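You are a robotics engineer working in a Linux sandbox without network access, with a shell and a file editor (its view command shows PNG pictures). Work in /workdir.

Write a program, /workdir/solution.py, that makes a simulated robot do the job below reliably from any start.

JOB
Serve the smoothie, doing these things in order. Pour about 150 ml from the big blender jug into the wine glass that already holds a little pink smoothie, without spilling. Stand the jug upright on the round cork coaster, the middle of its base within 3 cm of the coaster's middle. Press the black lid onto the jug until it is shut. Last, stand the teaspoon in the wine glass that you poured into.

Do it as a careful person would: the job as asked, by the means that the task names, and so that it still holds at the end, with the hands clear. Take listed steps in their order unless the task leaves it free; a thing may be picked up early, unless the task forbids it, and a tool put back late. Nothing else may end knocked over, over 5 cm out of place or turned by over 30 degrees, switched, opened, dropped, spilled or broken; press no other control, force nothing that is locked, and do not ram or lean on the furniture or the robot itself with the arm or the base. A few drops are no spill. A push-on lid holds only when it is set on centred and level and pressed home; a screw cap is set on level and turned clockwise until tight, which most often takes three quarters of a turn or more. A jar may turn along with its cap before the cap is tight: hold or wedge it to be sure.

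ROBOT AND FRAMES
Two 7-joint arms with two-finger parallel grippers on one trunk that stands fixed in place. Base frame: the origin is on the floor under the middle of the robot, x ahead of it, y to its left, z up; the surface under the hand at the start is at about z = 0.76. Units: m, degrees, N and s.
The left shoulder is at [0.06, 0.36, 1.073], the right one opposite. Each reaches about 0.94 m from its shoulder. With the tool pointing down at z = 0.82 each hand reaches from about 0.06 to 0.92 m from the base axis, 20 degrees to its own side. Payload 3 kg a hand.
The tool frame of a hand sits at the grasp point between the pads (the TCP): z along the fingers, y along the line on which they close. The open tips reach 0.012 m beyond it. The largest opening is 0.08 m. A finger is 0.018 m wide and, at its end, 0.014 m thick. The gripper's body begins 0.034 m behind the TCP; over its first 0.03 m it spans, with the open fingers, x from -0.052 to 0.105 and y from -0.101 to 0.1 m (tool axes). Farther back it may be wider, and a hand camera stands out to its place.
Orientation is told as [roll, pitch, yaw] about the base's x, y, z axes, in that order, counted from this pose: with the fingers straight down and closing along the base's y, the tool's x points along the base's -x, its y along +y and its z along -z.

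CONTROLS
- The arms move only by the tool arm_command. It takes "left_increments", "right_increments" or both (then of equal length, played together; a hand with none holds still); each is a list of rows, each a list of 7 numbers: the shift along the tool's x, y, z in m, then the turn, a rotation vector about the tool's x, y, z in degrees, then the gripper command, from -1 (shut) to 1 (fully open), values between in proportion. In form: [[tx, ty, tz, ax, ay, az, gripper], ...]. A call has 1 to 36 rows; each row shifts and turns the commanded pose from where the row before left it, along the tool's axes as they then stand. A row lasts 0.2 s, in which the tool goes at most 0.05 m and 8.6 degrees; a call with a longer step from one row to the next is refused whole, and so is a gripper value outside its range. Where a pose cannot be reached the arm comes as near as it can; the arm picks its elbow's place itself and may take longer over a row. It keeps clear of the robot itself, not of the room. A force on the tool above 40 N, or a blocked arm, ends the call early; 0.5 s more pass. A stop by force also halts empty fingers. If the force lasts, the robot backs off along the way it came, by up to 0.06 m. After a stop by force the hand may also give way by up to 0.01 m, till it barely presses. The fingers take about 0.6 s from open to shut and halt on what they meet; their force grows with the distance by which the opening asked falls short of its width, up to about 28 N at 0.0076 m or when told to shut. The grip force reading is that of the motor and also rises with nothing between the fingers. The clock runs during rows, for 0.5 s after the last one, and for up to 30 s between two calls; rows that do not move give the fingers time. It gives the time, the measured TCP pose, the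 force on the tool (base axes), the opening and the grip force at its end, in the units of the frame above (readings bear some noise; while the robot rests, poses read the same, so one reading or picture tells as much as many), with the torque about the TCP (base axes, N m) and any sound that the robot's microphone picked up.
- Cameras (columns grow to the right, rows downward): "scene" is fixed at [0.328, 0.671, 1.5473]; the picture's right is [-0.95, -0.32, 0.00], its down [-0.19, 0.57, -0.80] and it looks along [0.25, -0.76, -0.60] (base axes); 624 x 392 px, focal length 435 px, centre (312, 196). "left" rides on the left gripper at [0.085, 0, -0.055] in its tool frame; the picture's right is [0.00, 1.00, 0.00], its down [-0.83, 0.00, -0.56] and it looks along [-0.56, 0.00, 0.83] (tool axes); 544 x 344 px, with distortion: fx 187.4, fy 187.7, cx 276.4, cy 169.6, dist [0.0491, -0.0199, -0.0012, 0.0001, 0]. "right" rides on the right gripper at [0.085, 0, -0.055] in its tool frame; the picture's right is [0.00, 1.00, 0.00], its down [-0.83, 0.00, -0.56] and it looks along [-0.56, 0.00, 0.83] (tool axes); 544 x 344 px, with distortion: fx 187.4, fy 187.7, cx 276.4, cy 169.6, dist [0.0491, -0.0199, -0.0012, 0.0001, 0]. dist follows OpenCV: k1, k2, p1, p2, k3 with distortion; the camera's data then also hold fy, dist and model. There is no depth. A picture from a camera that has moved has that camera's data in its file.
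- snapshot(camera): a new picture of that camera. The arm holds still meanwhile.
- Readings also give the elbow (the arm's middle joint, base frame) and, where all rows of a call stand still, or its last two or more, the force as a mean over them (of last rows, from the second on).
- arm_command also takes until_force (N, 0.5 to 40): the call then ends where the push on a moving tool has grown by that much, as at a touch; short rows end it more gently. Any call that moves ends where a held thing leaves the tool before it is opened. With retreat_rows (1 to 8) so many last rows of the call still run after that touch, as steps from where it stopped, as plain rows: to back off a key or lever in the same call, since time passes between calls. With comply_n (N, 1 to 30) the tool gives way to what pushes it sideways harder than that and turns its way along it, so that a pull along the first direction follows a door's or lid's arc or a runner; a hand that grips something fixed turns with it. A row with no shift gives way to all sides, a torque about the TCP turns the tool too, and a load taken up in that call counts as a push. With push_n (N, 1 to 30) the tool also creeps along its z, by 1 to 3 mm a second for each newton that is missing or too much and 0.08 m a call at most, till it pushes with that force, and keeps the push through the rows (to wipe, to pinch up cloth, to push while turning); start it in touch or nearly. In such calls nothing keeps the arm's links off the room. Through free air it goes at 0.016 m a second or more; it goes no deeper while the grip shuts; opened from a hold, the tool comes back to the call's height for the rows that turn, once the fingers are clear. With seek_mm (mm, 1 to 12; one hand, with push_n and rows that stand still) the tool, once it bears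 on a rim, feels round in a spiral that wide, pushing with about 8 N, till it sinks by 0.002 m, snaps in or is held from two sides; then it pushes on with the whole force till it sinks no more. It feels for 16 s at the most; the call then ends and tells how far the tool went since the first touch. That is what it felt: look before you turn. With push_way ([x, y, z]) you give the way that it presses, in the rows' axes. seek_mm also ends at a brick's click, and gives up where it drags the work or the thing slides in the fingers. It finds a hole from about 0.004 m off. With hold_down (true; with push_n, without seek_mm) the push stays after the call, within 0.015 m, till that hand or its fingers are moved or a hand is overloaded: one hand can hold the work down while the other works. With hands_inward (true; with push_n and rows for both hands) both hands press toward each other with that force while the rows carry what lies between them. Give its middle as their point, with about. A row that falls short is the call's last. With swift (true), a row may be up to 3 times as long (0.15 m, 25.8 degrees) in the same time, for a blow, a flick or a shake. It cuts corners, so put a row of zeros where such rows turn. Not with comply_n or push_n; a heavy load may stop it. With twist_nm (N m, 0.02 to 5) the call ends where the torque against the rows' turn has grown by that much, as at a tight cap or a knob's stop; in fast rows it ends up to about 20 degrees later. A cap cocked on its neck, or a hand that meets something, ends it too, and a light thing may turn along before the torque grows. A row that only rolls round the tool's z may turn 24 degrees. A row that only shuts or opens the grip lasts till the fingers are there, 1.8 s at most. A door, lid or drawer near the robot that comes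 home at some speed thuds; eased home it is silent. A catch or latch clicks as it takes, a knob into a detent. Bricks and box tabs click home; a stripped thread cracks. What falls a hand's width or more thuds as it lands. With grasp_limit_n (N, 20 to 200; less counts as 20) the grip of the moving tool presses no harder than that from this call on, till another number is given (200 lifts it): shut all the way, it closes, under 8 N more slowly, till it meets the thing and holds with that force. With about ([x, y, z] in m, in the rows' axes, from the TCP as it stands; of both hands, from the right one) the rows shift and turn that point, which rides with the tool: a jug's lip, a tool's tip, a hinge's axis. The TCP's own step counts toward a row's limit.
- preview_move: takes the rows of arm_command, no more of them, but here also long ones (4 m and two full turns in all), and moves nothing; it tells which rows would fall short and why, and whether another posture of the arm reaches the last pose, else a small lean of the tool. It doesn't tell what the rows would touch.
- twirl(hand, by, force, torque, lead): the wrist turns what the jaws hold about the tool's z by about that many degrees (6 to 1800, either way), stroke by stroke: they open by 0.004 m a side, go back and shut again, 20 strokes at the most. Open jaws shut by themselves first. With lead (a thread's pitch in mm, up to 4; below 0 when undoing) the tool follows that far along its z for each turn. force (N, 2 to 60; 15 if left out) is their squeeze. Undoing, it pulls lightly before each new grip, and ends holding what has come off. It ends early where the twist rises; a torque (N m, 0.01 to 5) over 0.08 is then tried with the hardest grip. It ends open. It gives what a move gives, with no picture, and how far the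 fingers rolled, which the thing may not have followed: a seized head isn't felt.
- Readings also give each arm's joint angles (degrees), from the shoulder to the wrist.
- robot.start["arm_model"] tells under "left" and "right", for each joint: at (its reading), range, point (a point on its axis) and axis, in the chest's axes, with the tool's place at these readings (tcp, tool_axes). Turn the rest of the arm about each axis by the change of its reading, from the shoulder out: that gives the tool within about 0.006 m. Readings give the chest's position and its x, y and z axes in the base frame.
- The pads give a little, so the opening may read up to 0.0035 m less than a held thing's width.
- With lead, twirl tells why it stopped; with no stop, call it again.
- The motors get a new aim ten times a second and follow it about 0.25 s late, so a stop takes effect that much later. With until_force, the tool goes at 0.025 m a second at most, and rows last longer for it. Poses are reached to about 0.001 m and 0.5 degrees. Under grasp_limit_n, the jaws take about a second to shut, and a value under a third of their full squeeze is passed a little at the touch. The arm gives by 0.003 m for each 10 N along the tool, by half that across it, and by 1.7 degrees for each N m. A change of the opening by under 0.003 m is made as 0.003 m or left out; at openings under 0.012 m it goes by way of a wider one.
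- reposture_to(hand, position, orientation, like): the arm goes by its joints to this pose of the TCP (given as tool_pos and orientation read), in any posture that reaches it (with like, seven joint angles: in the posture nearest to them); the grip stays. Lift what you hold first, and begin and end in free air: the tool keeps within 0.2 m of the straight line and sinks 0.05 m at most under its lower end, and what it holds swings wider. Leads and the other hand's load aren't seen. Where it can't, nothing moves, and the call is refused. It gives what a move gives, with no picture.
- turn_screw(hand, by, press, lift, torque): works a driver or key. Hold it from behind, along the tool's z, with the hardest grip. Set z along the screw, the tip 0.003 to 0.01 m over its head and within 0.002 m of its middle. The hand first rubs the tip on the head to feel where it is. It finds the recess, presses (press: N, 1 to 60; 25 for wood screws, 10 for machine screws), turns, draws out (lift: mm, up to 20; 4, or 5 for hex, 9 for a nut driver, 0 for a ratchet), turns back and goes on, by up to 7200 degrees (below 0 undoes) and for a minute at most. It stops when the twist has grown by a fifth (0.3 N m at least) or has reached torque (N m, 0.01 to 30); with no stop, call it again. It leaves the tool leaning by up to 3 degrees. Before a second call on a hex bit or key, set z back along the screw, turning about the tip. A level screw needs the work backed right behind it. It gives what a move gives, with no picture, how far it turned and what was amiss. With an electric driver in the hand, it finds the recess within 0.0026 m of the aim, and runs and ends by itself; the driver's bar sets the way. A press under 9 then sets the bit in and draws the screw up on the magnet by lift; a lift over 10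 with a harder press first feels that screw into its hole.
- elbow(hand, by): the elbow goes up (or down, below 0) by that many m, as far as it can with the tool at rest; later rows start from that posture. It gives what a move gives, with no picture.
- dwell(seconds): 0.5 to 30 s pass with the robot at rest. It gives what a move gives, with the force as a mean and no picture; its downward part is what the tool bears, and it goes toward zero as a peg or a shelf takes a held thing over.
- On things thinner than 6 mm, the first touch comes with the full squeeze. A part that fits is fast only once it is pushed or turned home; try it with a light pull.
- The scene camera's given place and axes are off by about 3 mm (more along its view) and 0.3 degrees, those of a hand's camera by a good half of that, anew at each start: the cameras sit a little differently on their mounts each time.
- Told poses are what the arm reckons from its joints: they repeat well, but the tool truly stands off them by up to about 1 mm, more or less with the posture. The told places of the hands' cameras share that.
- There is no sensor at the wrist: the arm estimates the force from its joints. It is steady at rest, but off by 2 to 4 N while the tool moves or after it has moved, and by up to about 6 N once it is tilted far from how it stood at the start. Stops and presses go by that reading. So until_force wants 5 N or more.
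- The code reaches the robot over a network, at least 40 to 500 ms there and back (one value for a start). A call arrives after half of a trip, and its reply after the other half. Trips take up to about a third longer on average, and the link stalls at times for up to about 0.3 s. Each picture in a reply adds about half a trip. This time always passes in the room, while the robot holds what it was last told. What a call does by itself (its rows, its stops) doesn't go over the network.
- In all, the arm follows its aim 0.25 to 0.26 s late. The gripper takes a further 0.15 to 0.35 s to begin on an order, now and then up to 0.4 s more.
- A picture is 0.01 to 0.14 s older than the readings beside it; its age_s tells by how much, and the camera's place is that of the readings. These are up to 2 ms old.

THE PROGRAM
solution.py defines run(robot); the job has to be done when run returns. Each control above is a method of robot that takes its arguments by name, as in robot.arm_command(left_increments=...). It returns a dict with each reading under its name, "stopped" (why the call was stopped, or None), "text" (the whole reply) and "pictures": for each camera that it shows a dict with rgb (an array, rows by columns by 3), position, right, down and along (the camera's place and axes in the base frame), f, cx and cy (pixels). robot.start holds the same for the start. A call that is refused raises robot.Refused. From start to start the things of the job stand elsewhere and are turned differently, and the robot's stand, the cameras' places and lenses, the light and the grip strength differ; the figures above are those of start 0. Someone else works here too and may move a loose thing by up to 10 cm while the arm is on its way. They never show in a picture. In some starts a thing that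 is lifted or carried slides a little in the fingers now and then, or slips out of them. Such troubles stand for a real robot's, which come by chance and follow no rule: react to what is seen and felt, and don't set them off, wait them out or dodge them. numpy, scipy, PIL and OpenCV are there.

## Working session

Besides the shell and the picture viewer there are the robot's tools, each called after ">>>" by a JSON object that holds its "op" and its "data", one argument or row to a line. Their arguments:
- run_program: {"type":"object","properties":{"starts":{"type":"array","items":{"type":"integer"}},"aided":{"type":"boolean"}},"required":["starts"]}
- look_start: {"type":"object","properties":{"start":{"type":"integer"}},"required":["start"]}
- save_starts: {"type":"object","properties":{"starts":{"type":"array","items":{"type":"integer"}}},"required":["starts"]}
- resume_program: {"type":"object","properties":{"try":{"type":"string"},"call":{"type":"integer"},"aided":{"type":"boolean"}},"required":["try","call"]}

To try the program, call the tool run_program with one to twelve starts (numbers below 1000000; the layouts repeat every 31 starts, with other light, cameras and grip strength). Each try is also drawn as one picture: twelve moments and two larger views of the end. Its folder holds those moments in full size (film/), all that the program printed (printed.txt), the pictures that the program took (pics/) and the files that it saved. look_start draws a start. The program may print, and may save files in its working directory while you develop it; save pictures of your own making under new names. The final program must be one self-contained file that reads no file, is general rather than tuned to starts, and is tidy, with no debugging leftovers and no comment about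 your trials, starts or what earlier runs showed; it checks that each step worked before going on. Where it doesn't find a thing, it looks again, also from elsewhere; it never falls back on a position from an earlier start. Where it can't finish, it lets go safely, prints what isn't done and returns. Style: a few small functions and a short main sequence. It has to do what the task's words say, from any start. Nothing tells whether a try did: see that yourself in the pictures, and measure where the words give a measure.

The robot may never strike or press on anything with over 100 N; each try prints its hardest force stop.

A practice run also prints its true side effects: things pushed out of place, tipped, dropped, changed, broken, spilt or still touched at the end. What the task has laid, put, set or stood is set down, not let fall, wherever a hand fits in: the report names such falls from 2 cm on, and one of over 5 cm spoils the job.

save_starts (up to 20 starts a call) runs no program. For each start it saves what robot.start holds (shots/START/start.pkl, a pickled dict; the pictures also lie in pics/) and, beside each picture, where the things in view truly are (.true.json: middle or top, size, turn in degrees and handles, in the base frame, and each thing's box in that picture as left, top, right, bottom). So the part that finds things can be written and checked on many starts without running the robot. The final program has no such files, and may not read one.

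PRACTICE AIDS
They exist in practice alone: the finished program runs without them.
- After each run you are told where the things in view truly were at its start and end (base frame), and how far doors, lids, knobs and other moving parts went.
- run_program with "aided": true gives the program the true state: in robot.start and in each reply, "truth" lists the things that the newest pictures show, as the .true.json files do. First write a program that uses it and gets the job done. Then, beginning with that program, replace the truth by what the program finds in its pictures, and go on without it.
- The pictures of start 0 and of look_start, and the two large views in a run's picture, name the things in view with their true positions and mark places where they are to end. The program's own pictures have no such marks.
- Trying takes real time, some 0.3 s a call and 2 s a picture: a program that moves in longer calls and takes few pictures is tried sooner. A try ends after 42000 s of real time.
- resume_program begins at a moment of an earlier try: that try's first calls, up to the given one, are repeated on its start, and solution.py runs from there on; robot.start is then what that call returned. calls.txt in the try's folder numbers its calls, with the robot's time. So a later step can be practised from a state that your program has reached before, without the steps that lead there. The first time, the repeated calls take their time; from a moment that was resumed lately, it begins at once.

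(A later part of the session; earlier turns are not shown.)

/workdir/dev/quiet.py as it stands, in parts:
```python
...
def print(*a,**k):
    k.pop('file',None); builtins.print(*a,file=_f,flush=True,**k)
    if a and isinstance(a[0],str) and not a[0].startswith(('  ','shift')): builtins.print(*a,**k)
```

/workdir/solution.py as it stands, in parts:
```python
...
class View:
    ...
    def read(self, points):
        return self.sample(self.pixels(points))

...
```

View /workdir/v/a.png

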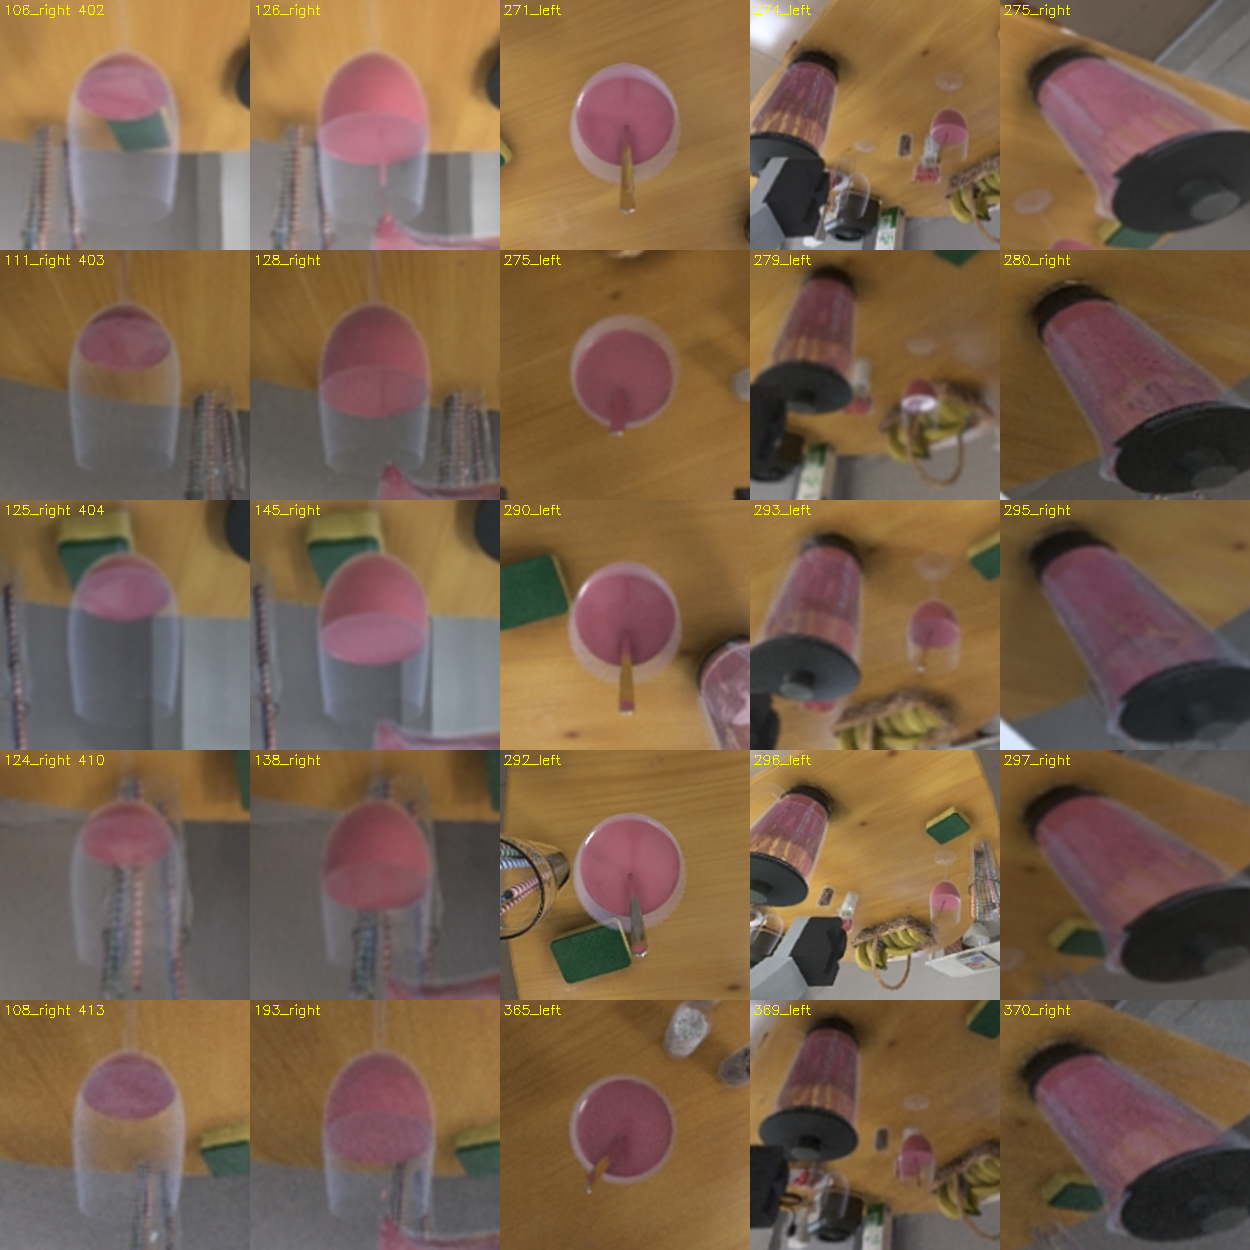

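View /workdir/runs/073_start407/film.png

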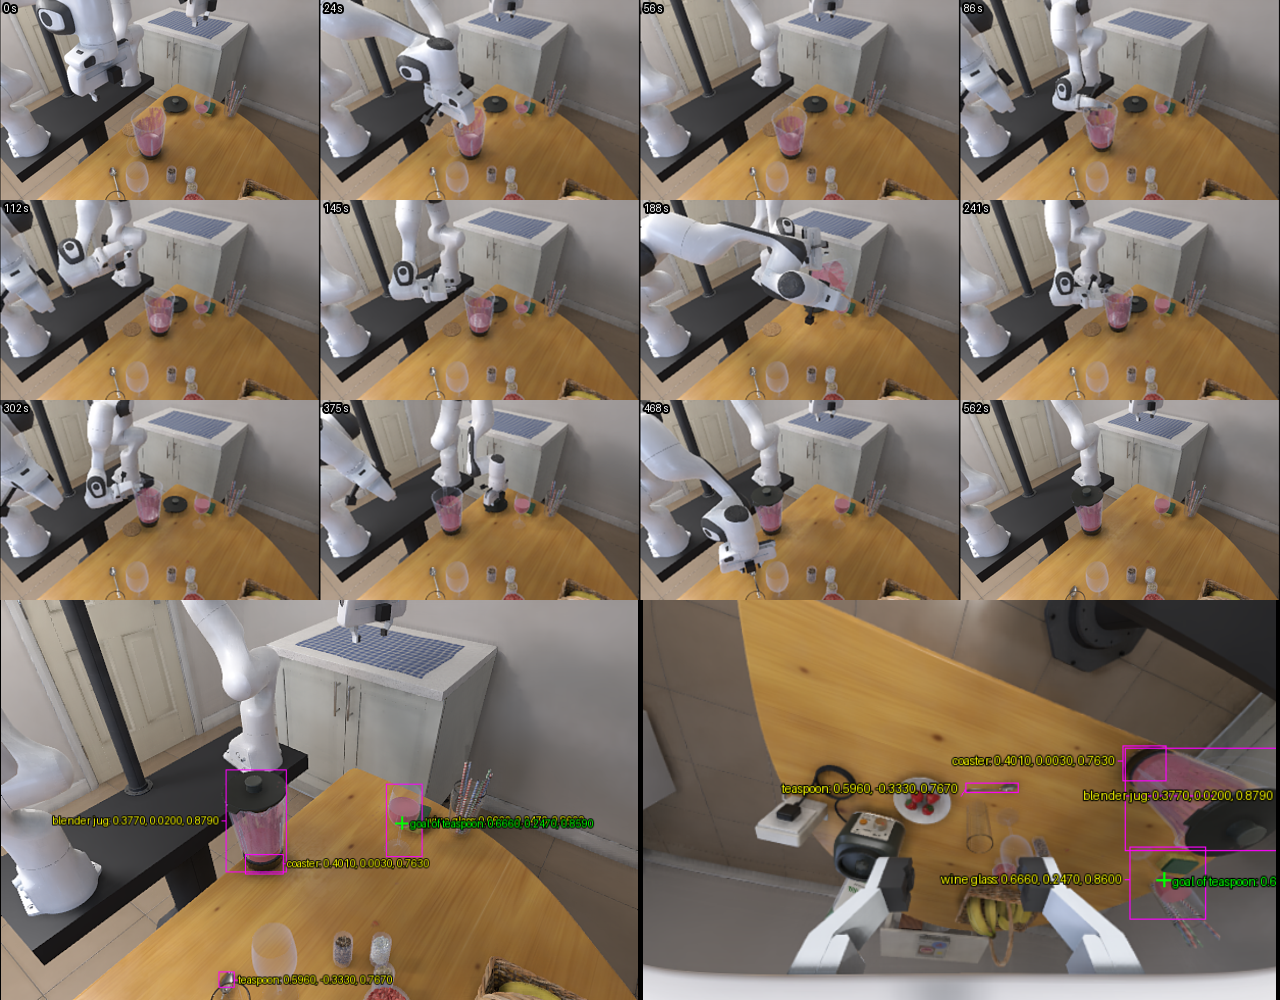

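```bash
cd /workdir && md5sum solution.py keep/final_v4.py && wc -l solution.py && awk 'length>120' solution.py | wc -l && grep -nE "open\(|truth|pickle|imwrite|\.save|print\(|np\.load|json" solution.py | head -30 && python3 -c "import ast;ast.parse(open('solution.py').read());print('parses')" && ls -t | head -20
```

```text
41fec23092a2fc9435e18cbec38099e2  solution.py
41fec23092a2fc9435e18cbec38099e2  keep/final_v4.py
1329 solution.py
0
1316:            print(f"Trouble: {trouble}.")
1327:            print("Not done: " + "; ".join(name for _, name in STEPS[done:]) + ".")
1329:    print("The smoothie is served.")
parses
runs
keep
__pycache__
solution.py
dev
v
src
shots
pics
start0
final.sh
mk.sh
```

```bash
cd /workdir && grep -nE "^(def|class) " solution.py | wc -l && grep -nE "#" solution.py | grep -iE "start [0-9]|trial|earlier|tried|run [0-9]|seen in|try " | head; sed -n '/^def run/,$p' solution.py
```

```text
87
658:        self.vacated = []  # posts where the jug has stood, and so hides the table in the earlier views
def run(robot):
    job = Job(robot)
    for done, (step, _) in enumerate(STEPS):
        if not attempt(step, job):
            print("Not done: " + "; ".join(name for _, name in STEPS[done:]) + ".")
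            return
    print("The smoothie is served.")
```

```bash
cd /workdir && ls -t runs | head -12; for d in $(ls -t runs | head -10); do echo "== $d"; cat runs/$d/printed.txt | head -8; done
```

```text
073_start413
073_start407
073_start403
073_start404
073_start410
073_start402
072_start401
072_start400
072_start393
072_start391
071_start160
071_start230
== 073_start413
The smoothie is served.
== 073_start407
Trouble: the left hand was stopped in row 7 (left hand): the held thing left the tool; the commanded pose is now the measured one.
Trouble: the right hand was stopped in row 8 (right hand): the held thing left the tool; the commanded pose is now the measured one.
Trouble: the right hand met something on its way.
Trouble: the right hand met something on its way.
Trouble: the right hand met something on its way.
Not done: standing the spoon in the glass.
== 073_start403
The smoothie is served.
== 073_start404
The smoothie is served.
== 073_start410
Trouble: the right hand's fingers did not shut on what they should.
The smoothie is served.
== 073_start402
The smoothie is served.
== 072_start401
The smoothie is served.
== 072_start400
Trouble: the left hand was stopped in row 10 (left hand): the held thing left the tool; the commanded pose is now the measured one.
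Trouble: the right hand's fingers did not shut on what they should.
The smoothie is served.
== 072_start393
Trouble: the left hand's fingers did not shut on what they should.
The smoothie is served.
== 072_start391
The smoothie is served.
```

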